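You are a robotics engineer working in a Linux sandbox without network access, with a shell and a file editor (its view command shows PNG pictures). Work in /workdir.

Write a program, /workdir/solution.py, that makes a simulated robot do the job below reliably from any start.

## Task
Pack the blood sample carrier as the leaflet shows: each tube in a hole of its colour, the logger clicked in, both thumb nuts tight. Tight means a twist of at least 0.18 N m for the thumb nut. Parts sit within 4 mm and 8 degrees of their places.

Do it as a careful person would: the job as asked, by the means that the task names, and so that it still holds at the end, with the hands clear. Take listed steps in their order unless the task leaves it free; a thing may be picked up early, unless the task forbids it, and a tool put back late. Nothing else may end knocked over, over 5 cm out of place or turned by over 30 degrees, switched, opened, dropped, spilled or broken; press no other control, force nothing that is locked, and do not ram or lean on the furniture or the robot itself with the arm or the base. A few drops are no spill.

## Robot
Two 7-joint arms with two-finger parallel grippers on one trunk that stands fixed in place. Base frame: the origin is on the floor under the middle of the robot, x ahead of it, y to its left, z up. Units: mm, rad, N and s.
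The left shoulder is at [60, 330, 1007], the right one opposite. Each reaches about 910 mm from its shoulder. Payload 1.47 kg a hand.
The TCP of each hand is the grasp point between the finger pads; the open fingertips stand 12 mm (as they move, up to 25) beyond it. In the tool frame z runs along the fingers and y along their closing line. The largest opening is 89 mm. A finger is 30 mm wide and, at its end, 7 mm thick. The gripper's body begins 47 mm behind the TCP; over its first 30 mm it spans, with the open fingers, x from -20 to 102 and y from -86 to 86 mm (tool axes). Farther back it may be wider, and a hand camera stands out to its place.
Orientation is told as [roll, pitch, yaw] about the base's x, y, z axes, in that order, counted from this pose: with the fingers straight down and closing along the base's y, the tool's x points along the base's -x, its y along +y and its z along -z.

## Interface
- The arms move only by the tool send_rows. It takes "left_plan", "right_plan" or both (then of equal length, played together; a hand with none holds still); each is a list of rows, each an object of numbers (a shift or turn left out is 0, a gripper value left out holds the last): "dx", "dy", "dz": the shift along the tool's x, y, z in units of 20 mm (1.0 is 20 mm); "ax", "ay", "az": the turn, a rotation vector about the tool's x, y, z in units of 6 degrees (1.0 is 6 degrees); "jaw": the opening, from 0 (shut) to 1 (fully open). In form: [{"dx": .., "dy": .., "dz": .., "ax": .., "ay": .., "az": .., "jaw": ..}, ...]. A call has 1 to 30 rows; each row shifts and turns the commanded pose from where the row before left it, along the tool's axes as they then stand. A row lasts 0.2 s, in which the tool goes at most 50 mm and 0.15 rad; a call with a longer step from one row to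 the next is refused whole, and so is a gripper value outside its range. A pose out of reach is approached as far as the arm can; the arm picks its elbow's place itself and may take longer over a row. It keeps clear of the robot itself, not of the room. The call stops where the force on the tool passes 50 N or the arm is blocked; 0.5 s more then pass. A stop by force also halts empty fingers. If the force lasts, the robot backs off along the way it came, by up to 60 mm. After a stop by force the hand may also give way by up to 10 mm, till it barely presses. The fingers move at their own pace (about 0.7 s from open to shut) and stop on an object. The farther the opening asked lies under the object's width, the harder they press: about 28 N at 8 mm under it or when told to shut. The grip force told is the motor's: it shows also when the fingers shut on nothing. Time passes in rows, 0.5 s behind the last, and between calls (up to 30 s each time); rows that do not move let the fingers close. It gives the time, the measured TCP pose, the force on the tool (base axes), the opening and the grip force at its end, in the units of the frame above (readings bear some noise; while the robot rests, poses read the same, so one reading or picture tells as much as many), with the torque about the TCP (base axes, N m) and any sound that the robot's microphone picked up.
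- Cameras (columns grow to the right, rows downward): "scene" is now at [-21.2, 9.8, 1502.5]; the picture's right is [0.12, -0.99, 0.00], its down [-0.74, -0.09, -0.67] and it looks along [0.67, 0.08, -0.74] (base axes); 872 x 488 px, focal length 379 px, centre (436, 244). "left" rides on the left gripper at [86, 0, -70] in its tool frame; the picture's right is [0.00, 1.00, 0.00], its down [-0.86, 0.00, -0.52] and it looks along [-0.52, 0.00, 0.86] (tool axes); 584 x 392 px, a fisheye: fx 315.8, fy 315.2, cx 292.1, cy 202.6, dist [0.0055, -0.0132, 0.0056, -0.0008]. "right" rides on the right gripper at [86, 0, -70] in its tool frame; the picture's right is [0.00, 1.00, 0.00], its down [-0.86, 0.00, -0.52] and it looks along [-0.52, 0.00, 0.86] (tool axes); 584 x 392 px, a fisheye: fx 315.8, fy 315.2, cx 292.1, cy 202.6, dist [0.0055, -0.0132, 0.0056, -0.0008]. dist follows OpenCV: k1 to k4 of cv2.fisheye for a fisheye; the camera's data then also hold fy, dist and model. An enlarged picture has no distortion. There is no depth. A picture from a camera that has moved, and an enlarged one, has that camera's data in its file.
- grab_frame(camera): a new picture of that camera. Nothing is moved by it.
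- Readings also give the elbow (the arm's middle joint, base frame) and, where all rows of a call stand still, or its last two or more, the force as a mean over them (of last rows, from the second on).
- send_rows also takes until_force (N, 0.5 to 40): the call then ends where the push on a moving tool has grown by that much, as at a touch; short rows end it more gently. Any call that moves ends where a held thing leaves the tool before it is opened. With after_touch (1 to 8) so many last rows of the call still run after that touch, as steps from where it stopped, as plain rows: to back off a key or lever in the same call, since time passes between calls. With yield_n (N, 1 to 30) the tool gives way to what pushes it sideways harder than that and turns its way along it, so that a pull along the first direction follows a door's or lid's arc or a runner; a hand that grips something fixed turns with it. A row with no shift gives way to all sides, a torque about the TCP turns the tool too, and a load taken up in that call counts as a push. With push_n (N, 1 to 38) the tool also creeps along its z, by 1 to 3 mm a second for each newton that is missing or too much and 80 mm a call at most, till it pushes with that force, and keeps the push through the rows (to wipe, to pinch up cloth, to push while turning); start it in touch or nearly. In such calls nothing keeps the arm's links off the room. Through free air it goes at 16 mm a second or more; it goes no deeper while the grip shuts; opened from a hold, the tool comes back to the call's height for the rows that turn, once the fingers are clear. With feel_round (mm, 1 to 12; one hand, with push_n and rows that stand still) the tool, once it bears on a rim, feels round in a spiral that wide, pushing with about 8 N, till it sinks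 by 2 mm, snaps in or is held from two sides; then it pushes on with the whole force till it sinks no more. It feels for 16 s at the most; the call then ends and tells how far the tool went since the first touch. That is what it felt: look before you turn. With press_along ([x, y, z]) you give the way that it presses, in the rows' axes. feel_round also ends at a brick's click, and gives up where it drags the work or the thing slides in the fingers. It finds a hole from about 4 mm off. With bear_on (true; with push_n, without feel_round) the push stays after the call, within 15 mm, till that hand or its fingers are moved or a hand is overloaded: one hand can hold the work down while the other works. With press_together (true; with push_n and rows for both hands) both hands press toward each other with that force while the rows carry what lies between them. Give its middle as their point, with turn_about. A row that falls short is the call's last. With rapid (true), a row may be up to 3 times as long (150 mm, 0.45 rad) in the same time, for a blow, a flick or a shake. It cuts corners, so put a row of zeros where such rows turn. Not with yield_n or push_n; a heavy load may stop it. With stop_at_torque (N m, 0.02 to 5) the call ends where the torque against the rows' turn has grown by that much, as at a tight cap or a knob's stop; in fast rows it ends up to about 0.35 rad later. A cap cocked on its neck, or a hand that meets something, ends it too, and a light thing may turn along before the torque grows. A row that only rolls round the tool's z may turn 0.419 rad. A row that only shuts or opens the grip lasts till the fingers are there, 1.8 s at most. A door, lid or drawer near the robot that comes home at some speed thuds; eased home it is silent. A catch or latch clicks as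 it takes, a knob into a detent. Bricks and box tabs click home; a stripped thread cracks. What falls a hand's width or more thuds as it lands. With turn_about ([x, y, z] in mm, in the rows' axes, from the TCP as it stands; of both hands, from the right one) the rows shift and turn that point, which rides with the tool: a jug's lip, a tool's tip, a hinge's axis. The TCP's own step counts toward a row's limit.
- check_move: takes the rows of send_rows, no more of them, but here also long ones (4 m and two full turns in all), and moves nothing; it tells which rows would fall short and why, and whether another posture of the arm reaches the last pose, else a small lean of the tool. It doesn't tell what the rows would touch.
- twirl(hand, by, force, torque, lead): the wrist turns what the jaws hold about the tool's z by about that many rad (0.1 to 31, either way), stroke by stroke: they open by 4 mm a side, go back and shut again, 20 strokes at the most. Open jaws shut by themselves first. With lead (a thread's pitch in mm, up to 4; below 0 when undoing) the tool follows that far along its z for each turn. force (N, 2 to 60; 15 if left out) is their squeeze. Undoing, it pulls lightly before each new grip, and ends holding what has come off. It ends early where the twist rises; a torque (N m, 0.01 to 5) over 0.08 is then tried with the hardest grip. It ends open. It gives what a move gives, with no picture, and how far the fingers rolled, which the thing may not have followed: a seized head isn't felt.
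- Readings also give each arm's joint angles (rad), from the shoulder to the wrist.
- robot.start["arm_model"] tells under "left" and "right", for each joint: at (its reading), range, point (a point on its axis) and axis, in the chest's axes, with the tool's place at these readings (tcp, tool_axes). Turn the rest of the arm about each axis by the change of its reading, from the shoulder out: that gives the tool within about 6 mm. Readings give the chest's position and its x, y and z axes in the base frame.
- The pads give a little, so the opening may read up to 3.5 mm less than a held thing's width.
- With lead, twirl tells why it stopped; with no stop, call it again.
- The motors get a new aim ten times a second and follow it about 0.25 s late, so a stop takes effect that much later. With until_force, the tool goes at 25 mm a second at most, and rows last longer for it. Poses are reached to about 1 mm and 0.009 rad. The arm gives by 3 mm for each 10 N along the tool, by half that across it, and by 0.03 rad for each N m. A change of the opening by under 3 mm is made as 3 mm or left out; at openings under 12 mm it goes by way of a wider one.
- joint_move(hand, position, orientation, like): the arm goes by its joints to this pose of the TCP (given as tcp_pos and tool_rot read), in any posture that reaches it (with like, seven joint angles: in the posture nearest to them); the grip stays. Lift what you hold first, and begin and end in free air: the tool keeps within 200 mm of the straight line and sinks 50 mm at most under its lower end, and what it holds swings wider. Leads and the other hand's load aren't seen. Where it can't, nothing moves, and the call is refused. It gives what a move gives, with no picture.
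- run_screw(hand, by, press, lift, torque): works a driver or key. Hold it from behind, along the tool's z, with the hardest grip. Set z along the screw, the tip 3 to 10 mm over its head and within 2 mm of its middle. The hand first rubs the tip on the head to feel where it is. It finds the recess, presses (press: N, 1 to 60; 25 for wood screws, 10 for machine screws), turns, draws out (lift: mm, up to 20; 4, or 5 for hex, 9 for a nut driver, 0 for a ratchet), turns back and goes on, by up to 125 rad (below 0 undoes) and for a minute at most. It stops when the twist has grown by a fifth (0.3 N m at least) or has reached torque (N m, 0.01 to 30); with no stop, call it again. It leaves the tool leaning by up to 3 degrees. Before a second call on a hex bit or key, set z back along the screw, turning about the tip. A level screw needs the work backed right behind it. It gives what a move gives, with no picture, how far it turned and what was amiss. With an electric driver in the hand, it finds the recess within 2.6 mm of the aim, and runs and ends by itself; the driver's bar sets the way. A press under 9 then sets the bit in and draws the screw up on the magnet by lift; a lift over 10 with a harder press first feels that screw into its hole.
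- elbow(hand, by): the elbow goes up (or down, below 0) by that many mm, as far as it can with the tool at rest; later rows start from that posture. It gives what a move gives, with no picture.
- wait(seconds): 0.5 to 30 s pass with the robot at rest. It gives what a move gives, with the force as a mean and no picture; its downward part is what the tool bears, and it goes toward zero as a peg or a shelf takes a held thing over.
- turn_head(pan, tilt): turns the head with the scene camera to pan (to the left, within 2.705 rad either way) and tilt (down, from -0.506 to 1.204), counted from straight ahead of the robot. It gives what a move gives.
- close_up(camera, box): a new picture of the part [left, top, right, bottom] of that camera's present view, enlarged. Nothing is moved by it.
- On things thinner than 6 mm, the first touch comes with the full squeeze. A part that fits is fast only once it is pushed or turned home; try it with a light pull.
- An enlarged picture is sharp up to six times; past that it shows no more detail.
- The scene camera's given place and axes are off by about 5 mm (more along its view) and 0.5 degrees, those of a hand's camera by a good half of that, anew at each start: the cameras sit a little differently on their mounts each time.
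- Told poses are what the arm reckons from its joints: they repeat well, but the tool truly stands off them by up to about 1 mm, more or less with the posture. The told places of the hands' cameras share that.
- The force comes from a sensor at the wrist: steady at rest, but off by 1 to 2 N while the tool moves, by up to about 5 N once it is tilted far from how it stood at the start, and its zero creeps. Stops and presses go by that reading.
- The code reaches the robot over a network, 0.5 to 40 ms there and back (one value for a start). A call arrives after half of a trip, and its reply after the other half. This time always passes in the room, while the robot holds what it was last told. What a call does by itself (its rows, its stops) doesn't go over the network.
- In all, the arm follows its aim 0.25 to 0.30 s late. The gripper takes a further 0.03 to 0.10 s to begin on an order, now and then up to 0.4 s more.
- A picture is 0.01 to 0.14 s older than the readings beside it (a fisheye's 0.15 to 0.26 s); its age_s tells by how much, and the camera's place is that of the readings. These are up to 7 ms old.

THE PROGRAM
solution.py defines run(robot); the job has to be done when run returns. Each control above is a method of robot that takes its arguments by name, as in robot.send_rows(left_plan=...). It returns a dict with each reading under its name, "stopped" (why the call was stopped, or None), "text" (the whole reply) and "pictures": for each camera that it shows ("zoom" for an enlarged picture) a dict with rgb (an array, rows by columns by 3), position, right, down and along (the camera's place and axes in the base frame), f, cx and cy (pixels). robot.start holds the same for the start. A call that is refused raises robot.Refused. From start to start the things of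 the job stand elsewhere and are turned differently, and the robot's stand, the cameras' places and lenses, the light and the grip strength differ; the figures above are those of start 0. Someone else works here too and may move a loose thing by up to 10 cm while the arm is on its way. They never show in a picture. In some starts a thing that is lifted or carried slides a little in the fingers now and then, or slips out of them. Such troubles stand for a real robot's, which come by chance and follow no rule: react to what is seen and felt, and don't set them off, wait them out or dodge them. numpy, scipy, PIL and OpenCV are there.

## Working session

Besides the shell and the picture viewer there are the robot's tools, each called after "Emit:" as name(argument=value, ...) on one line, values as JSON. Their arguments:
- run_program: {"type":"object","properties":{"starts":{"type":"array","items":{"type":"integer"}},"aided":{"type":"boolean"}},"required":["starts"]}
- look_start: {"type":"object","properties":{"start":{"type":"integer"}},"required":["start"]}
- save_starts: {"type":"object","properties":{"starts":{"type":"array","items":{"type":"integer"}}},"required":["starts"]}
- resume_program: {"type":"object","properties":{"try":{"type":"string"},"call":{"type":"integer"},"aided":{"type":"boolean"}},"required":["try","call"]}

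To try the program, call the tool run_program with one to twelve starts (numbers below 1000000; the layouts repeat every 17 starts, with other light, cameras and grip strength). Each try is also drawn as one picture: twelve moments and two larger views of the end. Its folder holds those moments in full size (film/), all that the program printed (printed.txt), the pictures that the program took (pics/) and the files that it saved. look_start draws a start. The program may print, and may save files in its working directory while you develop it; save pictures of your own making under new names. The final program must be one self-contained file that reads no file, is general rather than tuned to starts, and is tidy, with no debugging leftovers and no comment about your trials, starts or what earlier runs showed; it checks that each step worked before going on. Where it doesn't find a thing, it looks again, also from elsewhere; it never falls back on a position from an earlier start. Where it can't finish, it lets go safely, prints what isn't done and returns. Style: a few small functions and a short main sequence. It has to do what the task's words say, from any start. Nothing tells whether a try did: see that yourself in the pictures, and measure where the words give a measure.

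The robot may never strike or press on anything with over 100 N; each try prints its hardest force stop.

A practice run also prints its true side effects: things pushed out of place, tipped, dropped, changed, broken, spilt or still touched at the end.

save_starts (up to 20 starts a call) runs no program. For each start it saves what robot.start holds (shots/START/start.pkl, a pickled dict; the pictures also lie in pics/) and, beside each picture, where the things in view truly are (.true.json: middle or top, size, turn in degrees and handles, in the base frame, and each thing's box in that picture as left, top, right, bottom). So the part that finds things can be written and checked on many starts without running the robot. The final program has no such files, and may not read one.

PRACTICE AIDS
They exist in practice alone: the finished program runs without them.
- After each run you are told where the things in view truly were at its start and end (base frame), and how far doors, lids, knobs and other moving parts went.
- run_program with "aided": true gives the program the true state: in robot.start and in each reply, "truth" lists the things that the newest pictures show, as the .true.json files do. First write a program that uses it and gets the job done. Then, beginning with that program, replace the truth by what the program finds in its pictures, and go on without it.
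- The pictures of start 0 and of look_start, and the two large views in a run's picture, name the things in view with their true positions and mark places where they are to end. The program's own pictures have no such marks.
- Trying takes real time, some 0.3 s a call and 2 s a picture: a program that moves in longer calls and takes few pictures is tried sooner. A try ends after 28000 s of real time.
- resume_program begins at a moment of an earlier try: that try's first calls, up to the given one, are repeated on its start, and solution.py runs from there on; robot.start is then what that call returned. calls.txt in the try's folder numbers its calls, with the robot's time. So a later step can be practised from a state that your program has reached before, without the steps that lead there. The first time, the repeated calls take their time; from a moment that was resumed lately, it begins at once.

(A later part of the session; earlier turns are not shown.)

```bash
cd /workdir; wc -l src/*.py; cat src/b_arm.py
```

```text
  323 src/a_vision.py
  232 src/b_arm.py
  534 src/c_job.py
   22 src/col.py
   11 src/dbg.py
   32 src/ld.py
  184 src/phys.py
   97 src/plan0.py
   17 src/plan1.py
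   15 src/t2.py
   25 src/t3.py
   13 src/t4.py
   23 src/t_spot.py
   16 src/y_test.py
   66 src/z_debug.py
 1610 total


# ---------------------------------------------------------------- the arms

class Trouble(Exception):
    """A step did not go as planned."""


FAR_VIEW, NEAR_VIEW = [142, 0, 442, 300], [110, 10, 474, 374]
CAMERA, CAMERA_TILT = np.array([86, 0, -70]), 0.543
FULL_STRETCH = 640


def fingertip(opening):
    """How far the fingertips stand beyond the TCP."""
    return 25 - max(opening - 15, 0) ** 2 / 420


def hand_boxes(opening):
    """Lower and upper corners of the boxes that hold the hand's half on the tool's +y side."""
    tip, inner, links = fingertip(opening), opening / 2, 55 + 0.3 * opening
    boxes = np.array([
        [-15, 15, inner, inner + 7, tip - 40, tip],                         # pad
        [-9, 9, inner, inner + 13.5, tip - 45, tip - 8],                    # back of the finger
        [-15, 15, inner, (inner + 13.5 + links) / 2, -32, tip - 38],        # links
        [-17, 17, inner, links, -77, -32],
        [-20, 28, 0, 52, -80, -47], [-40, 40, 0, 52, -160, -80],            # body
        [0, 108, 0, 20, -110, -60], [-55, 55, 0, 55, -310, -160]])          # camera, wrist
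    return boxes[:, ::2], boxes[:, 1::2]


def lowest(pose, opening):
    """The height of the hand's lowest point."""
    low, high = hand_boxes(opening)
    up = pose[2, :3] * (1, np.sign(pose[2, 1]) * -1, 1)
    return pose[2, 3] + np.minimum(low * up, high * up).sum(1).min()


def clearance(pose, opening, points):
    """The gap between the hand and these points, counted up to 20 mm."""
    points = moved(inv(pose), points)
    points[:, 1] = abs(points[:, 1])
    points = points[(points[:, 1] < 105) & (points[:, 0] > -75) & (points[:, 0] < 130) & (points[:, 2] < 45)]
    low, high = hand_boxes(opening)
    gaps = np.maximum(np.maximum(low[:, None] - points, points - high[:, None]), 0)
    return np.sqrt((gaps ** 2).sum(2).min(initial=400))


class Arm:
    def __init__(self, robot, name):
        self.robot, self.name, self.side = robot, name, 1 if name == "left" else -1
        self.shoulder = np.add(robot.start["chest position"], (60, 330 * self.side, 0))
        self.reading, self.sounds = robot.start, ""
        self.mount, self.offset, self.balance = np.eye(4), np.zeros(3), None    # calibration
        self.aim = self.pose()                  # the pose last commanded
        self.load = np.zeros((0, 3))            # points of the held thing, in the tool's frame
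        self.keep_off = np.zeros((0, 3))        # points at the back that no path may come near
        self.rest = frame(570, 500 * self.side, 1100) @ tool(0, 0.2)

    def read(self, key):
        return self.reading[f"{self.name}_{key}"]

    def pose(self):
        pose = frame(*self.read("tcp_pos"))
        pose[:3, :3] = Rotation.from_euler("xyz", self.read("tool_rot")).as_matrix() @ np.diag([-1, 1, -1])
        return frame(*self.offset) @ pose

    def to_wrist(self, pose):
        return pose[:3, 3] - 246.9 * pose[:3, 2] - self.shoulder

    def stretch(self, pose):
        """How far upper arm and forearm have to span for this pose."""
        span = self.to_wrist(pose)
        axial = span @ pose[:3, 2]
        return np.hypot(axial, np.sqrt(span @ span - axial ** 2) - 76)

    def bearing(self, pose):
        """The direction of the arm, and how far the hand is twisted from it."""
        x, y, _ = self.to_wrist(pose)
        arm = np.arctan2(y, x)
        return arm, (np.arctan2(pose[0, 1], -pose[1, 1]) - arm + np.pi) % (2 * np.pi) - np.pi

    def strain(self, pose):
        """How awkward a pose is: far out, close in or with a twisted wrist."""
        stretch, twist = self.stretch(pose), abs(self.bearing(pose)[1])
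        if stretch > FULL_STRETCH or twist > 2.5:
            return np.inf
        return (max(stretch - 610, 0) + max(430 - norm(self.to_wrist(pose)[:2]), 0)) / 25 + 0.3 * twist ** 2

    def in_reach(self, pose):
        """The pose, drawn towards the shoulder as far as is needed."""
        inward = (self.shoulder - pose[:3, 3])[:2]
        for _ in range(300):
            if self.stretch(pose) > FULL_STRETCH + 3:
                pose = frame(*inward / norm(inward)) @ pose
        return pose

    def off_back(self, pose):
        """The pose, drawn back as far as is needed to keep hand and load off the leaflet."""
        for _ in range(12):
            near = len(self.load) and len(self.keep_off) and cKDTree(self.keep_off).query(
                moved(pose, self.load), distance_upper_bound=12)[0].min() < 12
            if near or clearance(pose, 89, self.keep_off) < 12:
                pose = frame(x=-5) @ pose
        return pose

    def path(self, start, end, step):
        """Poses on the way, turning the wrist the way round that keeps it off its stops."""
        first, last = sum(self.bearing(start)), sum(self.bearing(end))
        tilt = turn_of(inv(frame(yaw=-first) @ start) @ frame(yaw=-last) @ end)
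        shift = end[:3, 3] - start[:3, 3]
        count = int(np.ceil(max(norm(shift) / step, (abs(last - first) + norm(tilt)) / 0.14, 1e-3)))
        poses = [frame(*(start[:3, 3] + t * shift), t * (last - first)) @ frame(*-start[:3, 3]) @ start
                 @ motion([0, 0, 0, *(t * tilt)]) for t in np.arange(1, count + 1) / count]
        swing = abs(last - first) > 0.3
        return [self.in_reach(self.off_back(pose) if swing and 2 < k < count - 3 else pose)
                for k, pose in enumerate(poses)]

    def call(self, control, **arguments):
        try:
            self.reading = getattr(self.robot, control)(**arguments)
        except self.robot.Refused as refusal:
            self.aim = self.pose()
            raise Trouble(str(refusal)) from refusal
        self.sounds += str(self.reading.get("heard", ""))

    def send(self, poses, jaw=None, **guards):
        """Play one row for each pose; tells whether an asked-for touch or twist ended them."""
        rows = []
        for pose in poses:
            step = inv(self.aim) @ pose
            values = [*step[:3, 3] / 20, *np.degrees(turn_of(step)) / 6]
            rows.append(dict(zip(("dx", "dy", "dz", "ax", "ay", "az"), map(float, values))))
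            self.aim = pose
        if jaw is not None:
            rows[0]["jaw"] = float(np.clip(jaw / 89, 0, 1))
        self.call("send_rows", **{f"{self.name}_plan": rows}, **guards)
        stopped = self.reading["stopped"] or ""
        if "as far along" in stopped and "until_force" in guards:
            self.aim = at_height(self.aim, self.pose()[2, 3])
        elif stopped or "out of reach" in self.reading["text"] or "feel_round" in guards:
            self.aim = self.pose()
            if not (guards and "asked" in stopped or "feel_round" in guards):
                raise Trouble(stopped or f"the {self.name} arm cannot reach there")
        return bool(stopped)

    def go(self, *goals, step=32, pause=0, jaw=None, **guards):
        poses = [self.aim]
        for goal in goals:
            poses += self.path(poses[-1], goal, step)
        poses = poses[1:] + pause * poses[-1:]
        return any(self.send(poses[k:k + 30], jaw, **guards) for k in range(0, len(poses), 30))

    def home_in(self, pose, heights, point=np.eye(4)):
        """Come down over a pose, correcting by the readings; gives the aim that truly brings the point there."""
        aim = pose
        for height in heights:
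            self.go(raised(aim, height), step=8, pause=1)
            aim = frame(*0.6 * ((raised(pose, height) - self.pose()) @ point)[:3, 3]) @ aim
        return aim

    def jaw(self, opening):
        self.go(pause=2, jaw=opening)
        return self.read("width")

    def unfold(self):
        """Into the rest pose, in a posture that leaves the wrist free to turn both ways."""
        with suppress(Trouble):
            self.go(frame(*np.subtract((450, 450 * self.side, 1100), self.aim[:3, 3])) @ self.aim)
        angles = Rotation.from_matrix(self.rest[:3, :3] @ np.diag([-1, 1, -1])).as_euler("xyz")
        self.call("joint_move", hand=self.name, position=self.rest[:3, 3].tolist(),
                  orientation=angles.tolist(), like=[0, 0.3, 0, 1.6, 0, 1.2, 0])
        self.aim = frame(*self.offset) @ self.rest

    def look(self, box):
        """A picture with the arm at rest."""
        self.go(pause=2)
        lag = inv(self.aim) @ self.pose()
        if norm(lag[:3, 3]) > 2.5 or norm(turn_of(lag)) > 0.015:
            self.aim = self.pose()
        shot = self.robot.close_up(camera=self.name, box=box)["pictures"]["zoom"]
        if self.balance is None:
            self.balance = BENCH_COLOUR / np.median(shot["rgb"][100:440].reshape(-1, 3), axis=0)
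        low, high = hand_boxes(self.read("width"))
        fingers = [moved(self.pose(), np.array(list(product(*zip(a, b)))) * (1, side, 1))
                   for a, b in zip(low[:4], high[:4]) for side in (1, -1)]
        return Picture(shot, self.balance, self.mount, self.offset, fingers)

    def viewpoint(self, target, distance, attitude):
        """The pose from which the target shows above the fingers."""
        sight = np.array([-np.sin(CAMERA_TILT - 0.2), 0, np.cos(CAMERA_TILT - 0.2)])
        return frame(*target) @ attitude @ frame(*(-distance * sight - CAMERA))


# ---------------------------------------------------------------- choosing grips

@dataclass(eq=False)
class Grip:
    pose: np.ndarray            # the hand's pose on the thing
    width: float
    opening: float              # before gripping and after letting go
    cost: float


def grips(kind):
    """All ways to hold a thing from above, with the hand leaning about its closing line."""
    found = []
    for (heading, width, depth, shifts, play), lean in product(kind.holds, np.radians(np.arange(-30, 56, 5))):
        for shift, flip in product(shifts, (0, np.pi) if kind.turns == 1 else (0,)):
            top = 80 if kind is PACK else kind.height
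            cover = depth - 15 * abs(np.sin(lean))
            tip = frame(yaw=heading + flip) @ frame(shift + cover / 2 * np.tan(lean), 0, top - cover)
            cost = (lean / 0.5) ** 2 * (3 if lean < 0 else 1) + (shift / 25) ** 2
            found.append(Grip(tip @ tool(0, lean) @ frame(z=-fingertip(width)), width, width + play, cost))
    return found


def stance(arm, kind, grip, pose, points, ceiling, drops=(0,)):
    """The best way to be at a thing with this grip: (cost, the thing's pose so turned, drop), or None."""
    options = []
    for turn, drop in product(range(kind.turns), drops):
        turned = pose @ frame(yaw=2 * np.pi * turn / kind.turns)
        strain = max(arm.strain(place @ grip.pose) for place in (raised(turned, drop), at_height(turned, ceiling)))
        if strain < np.inf:
            options.append((strain + drop / 10, turned, drop))
    best = None
    for cost, turned, drop in sorted(options, key=lambda option: option[0]):
        if best is None or cost + 0.4 < best[0]:
            gap = clearance(raised(turned, drop) @ grip.pose, grip.opening, points)
            if gap > 2 and (best is None or cost + 8 / gap < best[0]):
                best = (cost + 8 / gap, turned, drop)
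    return best
```

```bash
cd /workdir; cat src/c_job.py
```

```text
# ---------------------------------------------------------------- the bench

def leaflet_points(pictures):
    """Points all over the leaflet, which leans back from a straight foot and runs out of the pictures' top."""
    lids, foot = [solid for p in pictures for lid in spot(p, LID) for solid in lid.solids()], []
    for picture in pictures:
        for blob in picture.blobs("white", picture.cover(lids) > 0, 3):
            if blob[:, 0, 1].min() < 3 and cv2.contourArea(blob) > 1200:
                rim = picture.ground(blob[:, 0], BENCH)
                lanes = np.round(rim[:, 1] / 12)
                foot += [rim[lanes == lane][rim[lanes == lane, 0].argmin()] for lane in np.unique(lanes)]
    if len(foot) < 12:
        return np.zeros((0, 3))
    x, y, _ = np.transpose(foot)
    on_line = max((abs(x - x[k] - slope * (y - y[k])) < 5 for k in range(len(x)) for slope in np.arange(-0.6, 0.6, 0.02)),
                  key=np.sum)
    line, margin = np.polyfit(y[on_line], x[on_line], 1), max(LEAFLET_WIDTH - np.ptp(y[on_line]), 10)
    return np.array([(np.polyval(line, lane) + 0.2 * z, lane, BENCH + z) for z in range(0, 300, 12)
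                     for lane in np.arange(y[on_line].min() - margin, y[on_line].max() + margin, 12)])


def apart(a, b):
    return norm(a[:2, 3] - b[:2, 3])


def inside(points, position):
    """How far a position lies inside the ground plan of these points."""
    return cv2.pointPolygonTest(cv2.convexHull(np.float32(points[:, :2])), position[:2].tolist(), True)


class Bench:
    """What is known of the things on the bench, and the looking that keeps it true."""

    def __init__(self, robot):
        self.arms = [Arm(robot, "left"), Arm(robot, "right")]
        self.things, self.carrier, self.carrying = [], None, None
        self.leaflet, self.extent = np.zeros((0, 3)), np.zeros((0, 3))

    def loose(self, kind):
        return [t for t in self.things if t.kind is kind and t.seat is None]

    def solids(self, *but):
        """The solids that hide what is behind them."""
        return [solid for t in self.things if t not in but for solid in t.solids()[t.kind is LID:]]

    def points(self, *but):
        return np.vstack([t.points() for t in self.things if t not in but] + [self.leaflet])

    def ceiling(self):
        """The height at which things are carried over all the others."""
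        return max([BENCH + POST_TOP] + [solid[:, 2].max() for solid in self.solids()]) + 10

    def rise(self, arm):
        arm.go(raised(arm.aim, max(self.ceiling() - lowest(arm.aim, arm.read("width")), 0)))

    def park(self, arm):
        if not np.allclose(arm.aim, arm.rest, atol=5):
            self.rise(arm)
            arm.go(arm.rest)

    def travel(self, arm, *goals, **options):
        """Move one arm over the things, with the other one out of its way."""
        self.park(self.arms[arm is self.arms[0]])
        self.rise(arm)
        if abs(arm.read("joint angles")[2]) > 1.5:
            log("unfold", np.array(arm.read("joint angles")))
            arm.unfold()
        arm.go(*goals, **options)

    def is_free(self, thing):
        """Whether a thing seen could truly stand there: not in the leaflet, not in another thing."""
        beside = self.leaflet[abs(self.leaflet[:, 1] - thing.pose[1, 3]) < 12]
        return beside[:, 0].min(initial=np.inf) > thing.pose[0, 3] and not any(
            inside(other.solids()[0], thing.pose[:3, 3]) > -5
            for other in self.things if other.kind is not STAND or not thing.kind.base)

    def take_stock(self, pictures):
        """Forget the things that have gone from their places, and take in those newly seen."""
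        for thing in [t for t in self.things if t.seat is None and t.kind not in (STAND, CARRIER)]:
            fits = [fit([picture], thing.pose, thing.kind.outlines, others=self.solids(thing)) for picture in pictures]
            if max((support for _, support, visible, _ in fits if visible > 0.6), default=1) < 0.45:
                log("gone", thing.kind.name, thing.pose)
                self.things.remove(thing)
        for kind, count in STOCK.items():
            if sum(t.kind is kind for t in self.things) < count:
                for thing in sorted((t for picture in pictures for t in spot(picture, kind)), key=lambda t: -t.score):
                    if sum(t.kind is kind for t in self.things) < count and self.is_free(thing):
                        log("found", kind.name, thing.score, thing.pose)
                        self.things.append(thing)

    def survey(self, lanes=(400, 135), x=590):
        """Look over the whole bench, each hand over its own half."""
        pictures = []
        for arm, y in product(self.arms, lanes):
            self.travel(arm, frame(x, y * arm.side, 1160) @ tool(0, 0.36), jaw=89)
            pictures.append(arm.look(FAR_VIEW))
        if not len(self.leaflet):
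            self.leaflet = leaflet_points(pictures)
            for arm in self.arms:
                arm.keep_off = self.leaflet
        self.take_stock(pictures)
        for picture in pictures: log("survey", pic=picture, draw=[(t.pose, t.kind) for t in self.things])
        self.extent = np.vstack([self.extent] + [t.solids()[0] for t in self.things])
        tubes = np.array([t.pose[:2, 3] for t in self.things if t.kind.base and t.seat is None])
        if len(tubes) == 8:
            x, y = np.linalg.svd(tubes - tubes.mean(0))[2][0]
            self.things = [t for t in self.things if t.kind is not STAND]
            self.things.append(Thing(STAND, frame(*tubes.mean(0), BENCH, np.arctan2(y, x))))

    def find(self, *kinds):
        """Looks over the bench, then from other places, till all things of these kinds are known."""
        for view in (((400, 135), 590), ((520, 280, 20), 640), ((280, 0), 500)):
            if any(sum(t.kind is kind for t in self.things) < STOCK[kind] for kind in kinds):
                self.survey(*view)
        if not self.loose(kinds[0]):
            raise Trouble(f"no {kinds[0].name} found")
        return self.loose(kinds[0])

    def set_carrier(self, pose):
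        self.carrier.pose = pose
        for thing in self.things:
            if thing.seat is not None:
                thing.pose = pose @ thing.seat

    def calibrate(self, arm, first):
        """Find how the hand's camera truly sits, from several views of the carrier that both arms then agree on."""
        pictures = []
        for heading, lean, roll in ((0, 0.5, 0), (-0.6, 0.5, -1.3), (0, 0.8, 0), (0.6, 0.5, 1.3)):
            attitude = tool(heading - 0.3 * arm.side, lean) @ frame(yaw=roll)
            self.travel(arm, arm.viewpoint(self.carrier.pose[:3, 3] + (0, 0, DECK), 330, attitude))
            pictures.append(arm.look(FAR_VIEW))
        pose, support, _, mount = fit(pictures, self.carrier.pose, CARRIER.outlines,
                                      (30, 30, 0.2, 1e-4, 1e-4, 0.3, 5, 5, 5, 0.02, 0.02, 0.02),
                                      self.solids(self.carrier), reaches=(20, 12, 8, 5, 3, 2))
        log("calibrated", arm.name, support, mount[:3, 3], turn_of(mount), pose)
        if support < 0.6:
            raise Trouble("the carrier does not show clearly")
        if first:
            self.set_carrier(at_height(pose, BENCH))
        offset = (self.carrier.pose - pose)[:3, 3]
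        arm.mount, arm.offset, arm.aim = arm.mount @ mount, arm.offset + offset, frame(*offset) @ arm.aim

    def face(self, logger):
        """Find out on which side the logger has its display."""
        views = []
        for arm, side, askew, (flip, lean) in product(self.arms, (1, -1), (0, 0.4, -0.4, 0.8, -0.8), ((0, 0.9), (np.pi, -0.25))):
            x, y = side * logger.pose[:2, 1]
            view = arm.viewpoint(logger.pose[:3, 3] + (0, 0, 70), 280, tool(np.arctan2(y, x) + askew + flip, lean))
            if clearance(view, 89, self.leaflet) > 15:
                views.append((arm.strain(view) + abs(askew), arm, view, side))
        for _, arm, view, side in sorted(views, key=lambda v: v[0])[:3]:
            self.travel(arm, view)
            picture = arm.look(FAR_VIEW)
            pose, support, _, _ = fit([picture], logger.pose, LOGGER.outlines, others=self.solids(logger))
            display, body = (picture.share("orange", moved(pose, np.array(list(product(range(-7, 8), [-8 * side], zs)))))
                             for zs in (range(69, 77), range(56, 63)))
            log("face", support, display, body, pic=picture, draw=[(pose, LOGGER)])
            if support > 0.6 and body > 0.8:
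                logger.pose, logger.faced = pose @ frame(yaw=np.pi * ((display < 0.5) != (side > 0))), True
                return
        self.things.remove(logger)
        raise Trouble("the logger's display does not show")


# ---------------------------------------------------------------- planning moves

@dataclass(eq=False)
class Move:
    cost: float
    arm: Arm
    grip: Grip
    thing: Thing
    start: np.ndarray           # the thing's poses, turned so that the grip fits them
    goal: np.ndarray
    drop: float
    held: np.ndarray = None     # its pose in the hand


def stances(bench, kind, pose, points, ways, drops=(0,)):
    """Those of the ways (arm, grip) that work at this pose, each with its stance."""
    points, ceiling = points[norm(points[:, :2] - pose[:2, 3], axis=1) < 350], bench.ceiling()
    found = {way: stance(way[0], kind, way[1], pose, points, ceiling, drops) for way in ways}
    return {way: found[way] for way in found if found[way]}


def best_move(thing, starts, ends):
    return min((Move(way[1].cost + starts[way][0] + cost, *way, thing, starts[way][1], goal, drop)
                for way, (cost, goal, drop) in ends.items()), key=lambda move: move.cost, default=None)


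def direct(bench, thing, goal, points):
    """The best move that brings the thing to the goal in one grip, or None."""
    starts = stances(bench, thing.kind, thing.pose, points, product(bench.arms, grips(thing.kind)))
    return best_move(thing, starts, stances(bench, thing.kind, goal, points, starts, thing.kind.drops))


def detour(bench, thing, goal, later):
    """The best move to a free spot from which the goal can be reached, then among the points `later`."""
    kind, points = thing.kind, bench.points(thing)
    ways = list(product(bench.arms, grips(kind)))
    starts, ends = stances(bench, kind, thing.pose, points, ways), stances(bench, kind, goal, later, ways, kind.drops)
    tree, spots = cKDTree(np.vstack([points, later])[:, :2]), []
    for x, y, yaw in product(range(520, 760, 20), range(-400, 401, 20), np.arange(0, 2 * np.pi / kind.turns, np.pi / 4)):
        spot = frame(x, y, BENCH, yaw)
        ground = moved(spot, kind.skin[kind.skin[:, 2] < kind.skin[:, 2].min() + 1])
        room = tree.query(ground[:, :2])[0].min()
        if room > 18 and inside(bench.extent, ground[ground[:, 0].argmin()]) > 0:
            spots.append((1500 / room + apart(spot, goal) / 10 + apart(spot, thing.pose) / 20 + x / 10, spot))
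    for _, spot in sorted(spots, key=lambda s: s[0])[:60 if starts and ends else 0]:
        move = best_move(thing, starts, stances(bench, kind, spot, points, starts))
        if move and stances(bench, kind, spot, later, ends):
            return move
    raise Trouble(f"no hand can bring the {kind.name} to its place")


# ---------------------------------------------------------------- moving things

def pick(bench, move):
    """Look at the thing from close by, grip it and lift it."""
    arm, grip, thing, kind, pose = move.arm, move.grip, move.thing, move.thing.kind, move.start
    log("==", kind.name, arm.name, move.cost, "width", grip.width, "lean", np.degrees(np.arccos(-grip.pose[2, 2])), "drop", move.drop, np.array(arm.read("joint angles")))
    hand = pose @ grip.pose
    bench.travel(arm, raised(hand, bench.ceiling() - lowest(hand, grip.opening)), jaw=grip.opening + 10)
    for close in (False, True):
        if close and arm.go(raised(hand, min(45, arm.aim[2, 3] - hand[2, 3])), until_force=5):
            raise Trouble(f"the hand met something over the {kind.name}")
        picture = arm.look(NEAR_VIEW)
        pose, support, visible, _ = fit([picture], pose, kind.outlines, (*ON_BENCH[:5], 0.3 if kind.turns <= 2 else 1e-5),
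                                        bench.solids(thing), reaches=(20, 10, 5, 3, 2))
        log("  at", kind.name, support, visible, pose, pic=picture, draw=[(pose, kind)])
        if support < 0.5:
            bench.things.remove(thing)
            raise Trouble(f"the {kind.name} is not where it was")
        shift, thing.pose, hand = apart(pose @ grip.pose, hand), pose, pose @ grip.pose
        if shift > 10:
            raise Trouble(f"the {kind.name} has moved")
    move.start = pose
    arm.go(raised(hand, 40), jaw=grip.opening)
    if arm.go(arm.home_in(hand, (36, 33)), step=5, until_force=5):
        raise Trouble(f"the fingers met something at the {kind.name}")
    held = inv(arm.pose()) @ pose
    width = arm.jaw(grip.width - 10)
    log("  gripped", width, arm.read("grip_force"), held @ grip.pose)
    bench.things.remove(thing)
    if abs(width - grip.width) > 3.5:
        arm.jaw(grip.opening)
        raise Trouble(f"the {kind.name} is not in the grip")
    move.held = frame(y=-(held @ grip.pose)[1, 3]) @ held
    bench.carrying, arm.load = move, moved(held, kind.skin[::7])
    arm.go(raised(hand, 45), step=10)
    arm.go(at_height(pose, bench.ceiling()) @ grip.pose)


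def measure(bench, arm, kind, held):
    """From one picture: the carrier's pose, and the pose of the held thing in the hand."""
    picture, hand = arm.look(NEAR_VIEW), arm.pose()
    pose, support, visible, _ = fit([picture], hand @ held, kind.outlines, (1, 0.3, 1, 0.003, 0.02, 0.01), pivot=hand,
                                    reaches=(20, 10, 5, 3, 2))
    hiding = bench.solids(bench.carrier) + Thing(kind, pose).solids()[kind is LID:]
    carrier, csupport, cvisible, _ = fit([picture], bench.carrier.pose, CARRIER.outlines, (3, 3, 0.1, 1e-4, 1e-4, 0.03), hiding)
    log("  held", support, visible, inv(hand) @ pose @ inv(held), "carrier", csupport, cvisible, carrier,
        pic=picture, draw=[(pose, kind), (carrier, CARRIER)])
    if csupport > 0.85 and kind not in (LID, NUT):
        bench.set_carrier(at_height(carrier, BENCH))
    return inv(hand) @ pose if support > 0.5 else held


def lower(arm, held, goal, entry, drop, feel=False):
    """Lower the held thing to its goal, gently where it enters its hole; tells whether it got there."""
    def gap():
        log("    gap", (arm.pose() @ held)[:3, 3] - goal[:3, 3], turn_of(arm.pose() @ held @ inv(goal)), arm.read("ft_force"))
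        return (arm.pose() @ held)[2, 3] - goal[2, 3]

    if arm.go(raised(goal, entry + 10) @ inv(held), step=5, until_force=5):
        return False
    aim = arm.home_in(goal @ inv(held), (entry + 7, entry + 4, entry + 2), held)
    arm.go(raised(aim, entry - 4), step=1.5, until_force=4)
    if entry and gap() < entry - 2.5:
        arm.go(raised(aim, drop or -2), step=3, until_force=7)
    elif feel:
        arm.go(pause=3, push_n=6, feel_round=3, press_along=(-arm.aim[2, :3]).tolist())
    return gap() < drop + 3


def release(bench, move, pose):
    move.arm.jaw(move.grip.opening)
    bench.carrying, move.arm.load, move.thing.pose = None, np.zeros((0, 3)), pose
    bench.things.append(move.thing)
    move.arm.go(raised(move.arm.aim, 25), step=8)
    bench.rise(move.arm)


def set_down(bench, move, pose):
    """Put the held thing on the bench or back in its stand."""
    arm, held = move.arm, move.held
    arm.go(*(at_height(place, bench.ceiling()) @ inv(held) for place in (arm.aim @ held, pose)))
    lower(arm, held, pose, 30 if move.thing.kind.base else 0, 0)
    release(bench, move, pose)


def insert(bench, move, entry):
    """Put the held thing in its seat in the carrier, which it enters `entry` mm above it."""
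    arm, kind, seat = move.arm, move.thing.kind, inv(bench.carrier.pose) @ move.goal
    tops = [t.pose[2, 3] + t.kind.height for t in bench.things if t.seat is not None and kind is not NUT]
    hover = bench.ceiling() if kind is LID else max(tops + [move.goal[2, 3] + entry]) + 12
    arm.go(at_height(move.goal, bench.ceiling()) @ inv(move.held))
    for x, y in ((0, 0), (0, 0), (1, 0), (-0.5, 0.9), (-0.5, -0.9), (-1.6, 0), (0.8, 1.4), (0.8, -1.4)):
        arm.go(at_height(bench.carrier.pose @ seat, hover) @ inv(move.held), step=15)
        move.held = held = measure(bench, arm, kind, move.held)
        goal = frame(x, y) @ bench.carrier.pose @ seat
        arm.go(at_height(goal, hover) @ inv(held))
        if lower(arm, held, goal, entry, move.drop, feel=kind is NUT):
            move.thing.seat = seat
            return release(bench, move, bench.carrier.pose @ seat)
    raise Trouble(f"the {kind.name} does not go in")


def check_seat(bench, arm, thing):
    """Look whether the thing sits where it was put."""
    picture = arm.look(NEAR_VIEW)
    pose, support, visible, _ = fit([picture], thing.pose, thing.kind.outlines, (2, 2, 2, 0.01, 0.01, 0.03), bench.solids(thing))
    log("  placed", support, visible, inv(thing.pose) @ pose, pic=picture, draw=[(pose, thing.kind)])
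    if support < 0.4 or norm((pose - thing.pose)[:3, 3]) > 6:
        bench.things.remove(thing)
        raise Trouble(f"the {thing.kind.name} is not in its seat")


def pack(bench, kind, seat, entry):
    """Bring a loose thing of this kind to its seat, by way of a free spot if one grip cannot do it."""
    for _ in range(3):
        things, goal = bench.find(kind), bench.carrier.pose @ seat
        if kind is LOGGER and not things[0].faced:
            bench.face(things[0])
        moves = [move for thing in things if (move := direct(bench, thing, goal, bench.points(thing)))]
        if moves:
            move = min(moves, key=lambda m: m.cost)
            pick(bench, move)
            insert(bench, move, entry)
            return check_seat(bench, move.arm, move.thing)
        move = detour(bench, things[0], goal, bench.points(things[0]))
        log("detour", move.goal)
        pick(bench, move)
        set_down(bench, move, move.goal)
    raise Trouble(f"the {kind.name} stays out of reach")


def free_nuts(bench):
    """Move out those nuts that could not be taken to both posts once the lid is on."""
    closed = [Thing(LID, bench.carrier.pose @ frame(z=LEDGE)), bench.carrier] + bench.loose(STAND)
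    later = np.vstack([t.points() for t in closed] + [bench.leaflet])
    for nut, x in zip(sorted(bench.find(NUT), key=lambda t: (inv(bench.carrier.pose) @ t.pose)[0, 3]), POSTS):
        goal = bench.carrier.pose @ frame(x, 0, THREAD_TOP)
        ways = stances(bench, NUT, nut.pose, later, product(bench.arms, grips(NUT)))
        if all(grip.cost + cost > 4 for (_, grip), (cost, _, _) in ways.items()):
            move = detour(bench, nut, goal, later)
            log("detour", move.goal)
            pick(bench, move)
            set_down(bench, move, move.goal)


# ---------------------------------------------------------------- pressing and screwing

def press_pose(bench):
    """An arm, and its pose with the shut fingers on the logger's top."""
    logger = next(t for t in bench.things if t.kind is LOGGER)
    top, points, options = moved(logger.pose, np.array([0, 0, LOGGER.height])), bench.points(logger), []
    for arm, heading, lean in product(bench.arms, np.radians(np.arange(-90, 91, 15)), np.radians(np.arange(0, 46, 5))):
        hand = frame(*top) @ tool(heading, lean) @ frame(15 * (lean > 0), 0, -fingertip(0))
        if arm.stretch(raised(hand, 45)) < FULL_STRETCH and (gap := clearance(raised(hand, -2), 0, points)) > 1.5:
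            options.append((lean + 0.5 / gap + 0.1 * abs(arm.bearing(hand)[1]), arm, hand))
    if not options:
        raise Trouble("no hand can press on the logger")
    return min(options, key=lambda option: option[0])[1:]


def click_home(bench):
    """Press the logger down till it clicks."""
    arm, hand = press_pose(bench)
    bench.travel(arm, raised(hand, bench.ceiling() - lowest(hand, 0)), jaw=0)
    for force in (18, 26):
        arm.go(raised(hand, 12), step=15)
        arm.go(raised(hand, -1.6 * force), step=2, until_force=force)
        log("pressed", (arm.pose() - hand)[:3, 3], arm.read("ft_force"), arm.reading.get("heard"), hand)
        if any("snap" in a.sounds for a in bench.arms):
            return bench.rise(arm)
    raise Trouble("the logger has not clicked")


def stroke(bench, nut):
    """The arm, the grip and the headings for the longest clockwise stroke on a nut."""
    points, options = bench.points(nut), []
    for arm, grip in product(bench.arms, grips(NUT)):
        facing, run = arm.bearing(frame(*nut.pose[:3, 3]) @ tool(0, 0))[0], []
        for heading in facing + np.linspace(1.6, -1.6, 27):
            hand = frame(*nut.pose[:3, 3], heading) @ grip.pose
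            clear = clearance(raised(hand, -THREAD_TURNS * PITCH), grip.opening, points) > 2.5
            run = run + [heading] if clear and arm.stretch(raised(hand, 25)) < FULL_STRETCH - 5 else []
            if len(run) > 5:
                options.append((grip.cost + 25 / len(run), arm, grip, run))
    if not options:
        raise Trouble("no hand can turn the thumb nut")
    return min(options, key=lambda option: option[0])[1:]


def screw_down(bench, x):
    """Run the nut down its post in light strokes about the post's axis, then tighten it slowly."""
    nut = next(t for t in bench.things if t.kind is NUT and t.seat is not None and abs(t.seat[0, 3] - x) < 1)
    arm, grip, headings = stroke(bench, nut)
    log("stroke", arm.name, np.degrees(np.arccos(-grip.pose[2, 2])), np.degrees(headings[0]), np.degrees(headings[-1]))

    def hand(heading, turned):
        sunk = min(turned / (2 * np.pi), THREAD_TURNS) * PITCH
        return raised(frame(*axis, heading), -sunk) @ grip.pose

    def heading():
        return sum(arm.bearing(arm.pose()))

    def twist():
        lever = (arm.pose()[:3, 3] - axis) / 1000
        return (arm.read("moment") + np.cross(lever, arm.read("ft_force")))[2]

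    def swing_back():
        arm.jaw(grip.opening)
        arm.send([hand(h, turned) for h in headings[::-1] if h > heading()] or [hand(headings[0], turned)])

    turned, axis = 0.0, nut.pose[:3, 3]
    middle = hand(np.mean(headings), 0)
    bench.travel(arm, raised(middle, bench.ceiling() - axis[2]), jaw=grip.opening + 10)
    arm.go(raised(middle, 24), step=10)
    picture = arm.look(NEAR_VIEW)
    pose, support, visible, _ = fit([picture], nut.pose, NUT.outlines, (5, 5, 0.01, 1e-4, 1e-4, 1e-5), reaches=(20, 10, 5, 3, 2))
    log("  nut", support, visible, pose, nut.pose, pic=picture, draw=[(pose, NUT)])
    axis = pose[:3, 3]
    middle = hand(np.mean(headings), 0)
    aim = arm.home_in(middle, (24, 21, 18))
    axis = axis + (aim - middle)[:3, 3]
    if arm.go(aim, step=4, until_force=5, jaw=grip.opening):
        raise Trouble("the fingers met something at the thumb nut")
    swing_back()
    for _ in range(90):
        e0 = ((arm.pose() - arm.aim) @ inv(grip.pose))[:3, 3]
        if abs(arm.jaw(grip.width - 6) - grip.width) > 3.5:
            raise Trouble("the thumb nut is not in the grip")
        f0 = arm.read("ft_force")
        snug = arm.send([hand(h, turned + headings[0] - h) for h in headings[1:]], stop_at_torque=0.1)
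        turned += headings[0] - heading()
        log("  stroke", snug, turned / 2 / np.pi, e0, f0, ((arm.pose() - arm.aim) @ inv(grip.pose))[:3, 3], arm.read("ft_force"), twist(), arm.read("grip_force"), arm.read("width"))
        swing_back()
        if snug and turned > 2 * np.pi * (THREAD_TURNS - 1):
            arm.jaw(0)
            before = twist()
            slow = np.arange(headings[0], headings[-1], -0.025)[1:31]
            arm.send([hand(h, turned) for h in slow], stop_at_torque=0.25)
            tight, stop = twist() - before, arm.reading["stopped"]
            log("  tight", tight, np.degrees(headings[0] - heading()), arm.read("ft_force"), arm.read("grip_force"), arm.reading["stopped"])
            swing_back()
            if "asked" in str(stop):
                nut.seat = raised(nut.seat, -THREAD_TURNS * PITCH)
                return bench.rise(arm)
    raise Trouble("the thumb nut does not come tight")


# ---------------------------------------------------------------- the job

def let_go(bench):
    """Put back what is still held, or else lower it till it stands; then open the fingers and lift them."""
    move = bench.carrying
    if move and abs(move.arm.jaw(move.grip.width - 10) - move.grip.width) < 3.5:
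        try:
            set_down(bench, move, move.start)
        except Trouble:
            sink = moved(move.arm.aim, move.arm.load)[:, 2].min(initial=move.arm.aim[2, 3]) - BENCH
            with suppress(Trouble):
                move.arm.go(raised(move.arm.aim, -sink * bool(bench.carrying)), step=4, until_force=4)
    bench.carrying = None
    for arm in bench.arms:
        arm.load = np.zeros((0, 3))
        if arm.read("grip_force") > 5:
            arm.jaw(arm.read("width") + 8)
        bench.rise(arm)


def prepare(bench):
    for arm in bench.arms:
        arm.unfold()
    bench.carrier = bench.find(CARRIER)[0]
    for arm in bench.arms[::-1]:
        bench.calibrate(arm, arm is bench.arms[-1])
    bench.things, bench.leaflet = [bench.carrier], np.zeros((0, 3))
    bench.find(*STOCK)


def steps():
    """The leaflet's steps: name, action and its arguments."""
    yield "look over the bench", prepare
    yield "make the thumb nuts reachable", free_nuts
    yield "put in the rack", pack, RACK, frame(0, POCKET, FLOOR), DECK - FLOOR
    for (colour, x), y in product(HOLE_COLUMNS.items(), HOLE_ROWS):
        yield f"put in a {colour} tube", pack, TUBES[colour], frame(x, POCKET + y, FLOOR + 8), 34
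    for x in PACK_SLOTS:
        yield "put in a cool pack", pack, PACK, frame(x, SLOT_ROW, FLOOR), DECK - FLOOR
    yield "put in the logger", pack, LOGGER, frame(0, SLOT_ROW, FLOOR), DECK - FLOOR
    yield "click the logger in", click_home
    yield "put on the lid", pack, LID, frame(0, 0, LEDGE), 18
    for x in POSTS:
        yield "put on a thumb nut", pack, NUT, frame(x, 0, THREAD_TOP), POST_TOP - THREAD_TOP
    for x in POSTS:
        yield "tighten a thumb nut", screw_down, x


def attempt(bench, name, action, *arguments):
    for _ in range(5):
        try:
            log("#####", name, dump(bench))
            action(bench, *arguments)
            return True
        except Trouble as trouble:
            print(f"Trouble ({name}): {trouble}")
            log("TROUBLE", trouble)
            with suppress(Trouble):
                let_go(bench)
    return False


def run(robot):
    bench, left = Bench(robot), list(steps())
    while left and attempt(bench, *left[0]):
        left.pop(0)
    for arm in bench.arms:
        with suppress(Trouble):
            bench.park(arm)
    print("Not done: " + "; ".join(step[0] for step in left) if left else "The carrier is packed.")
```

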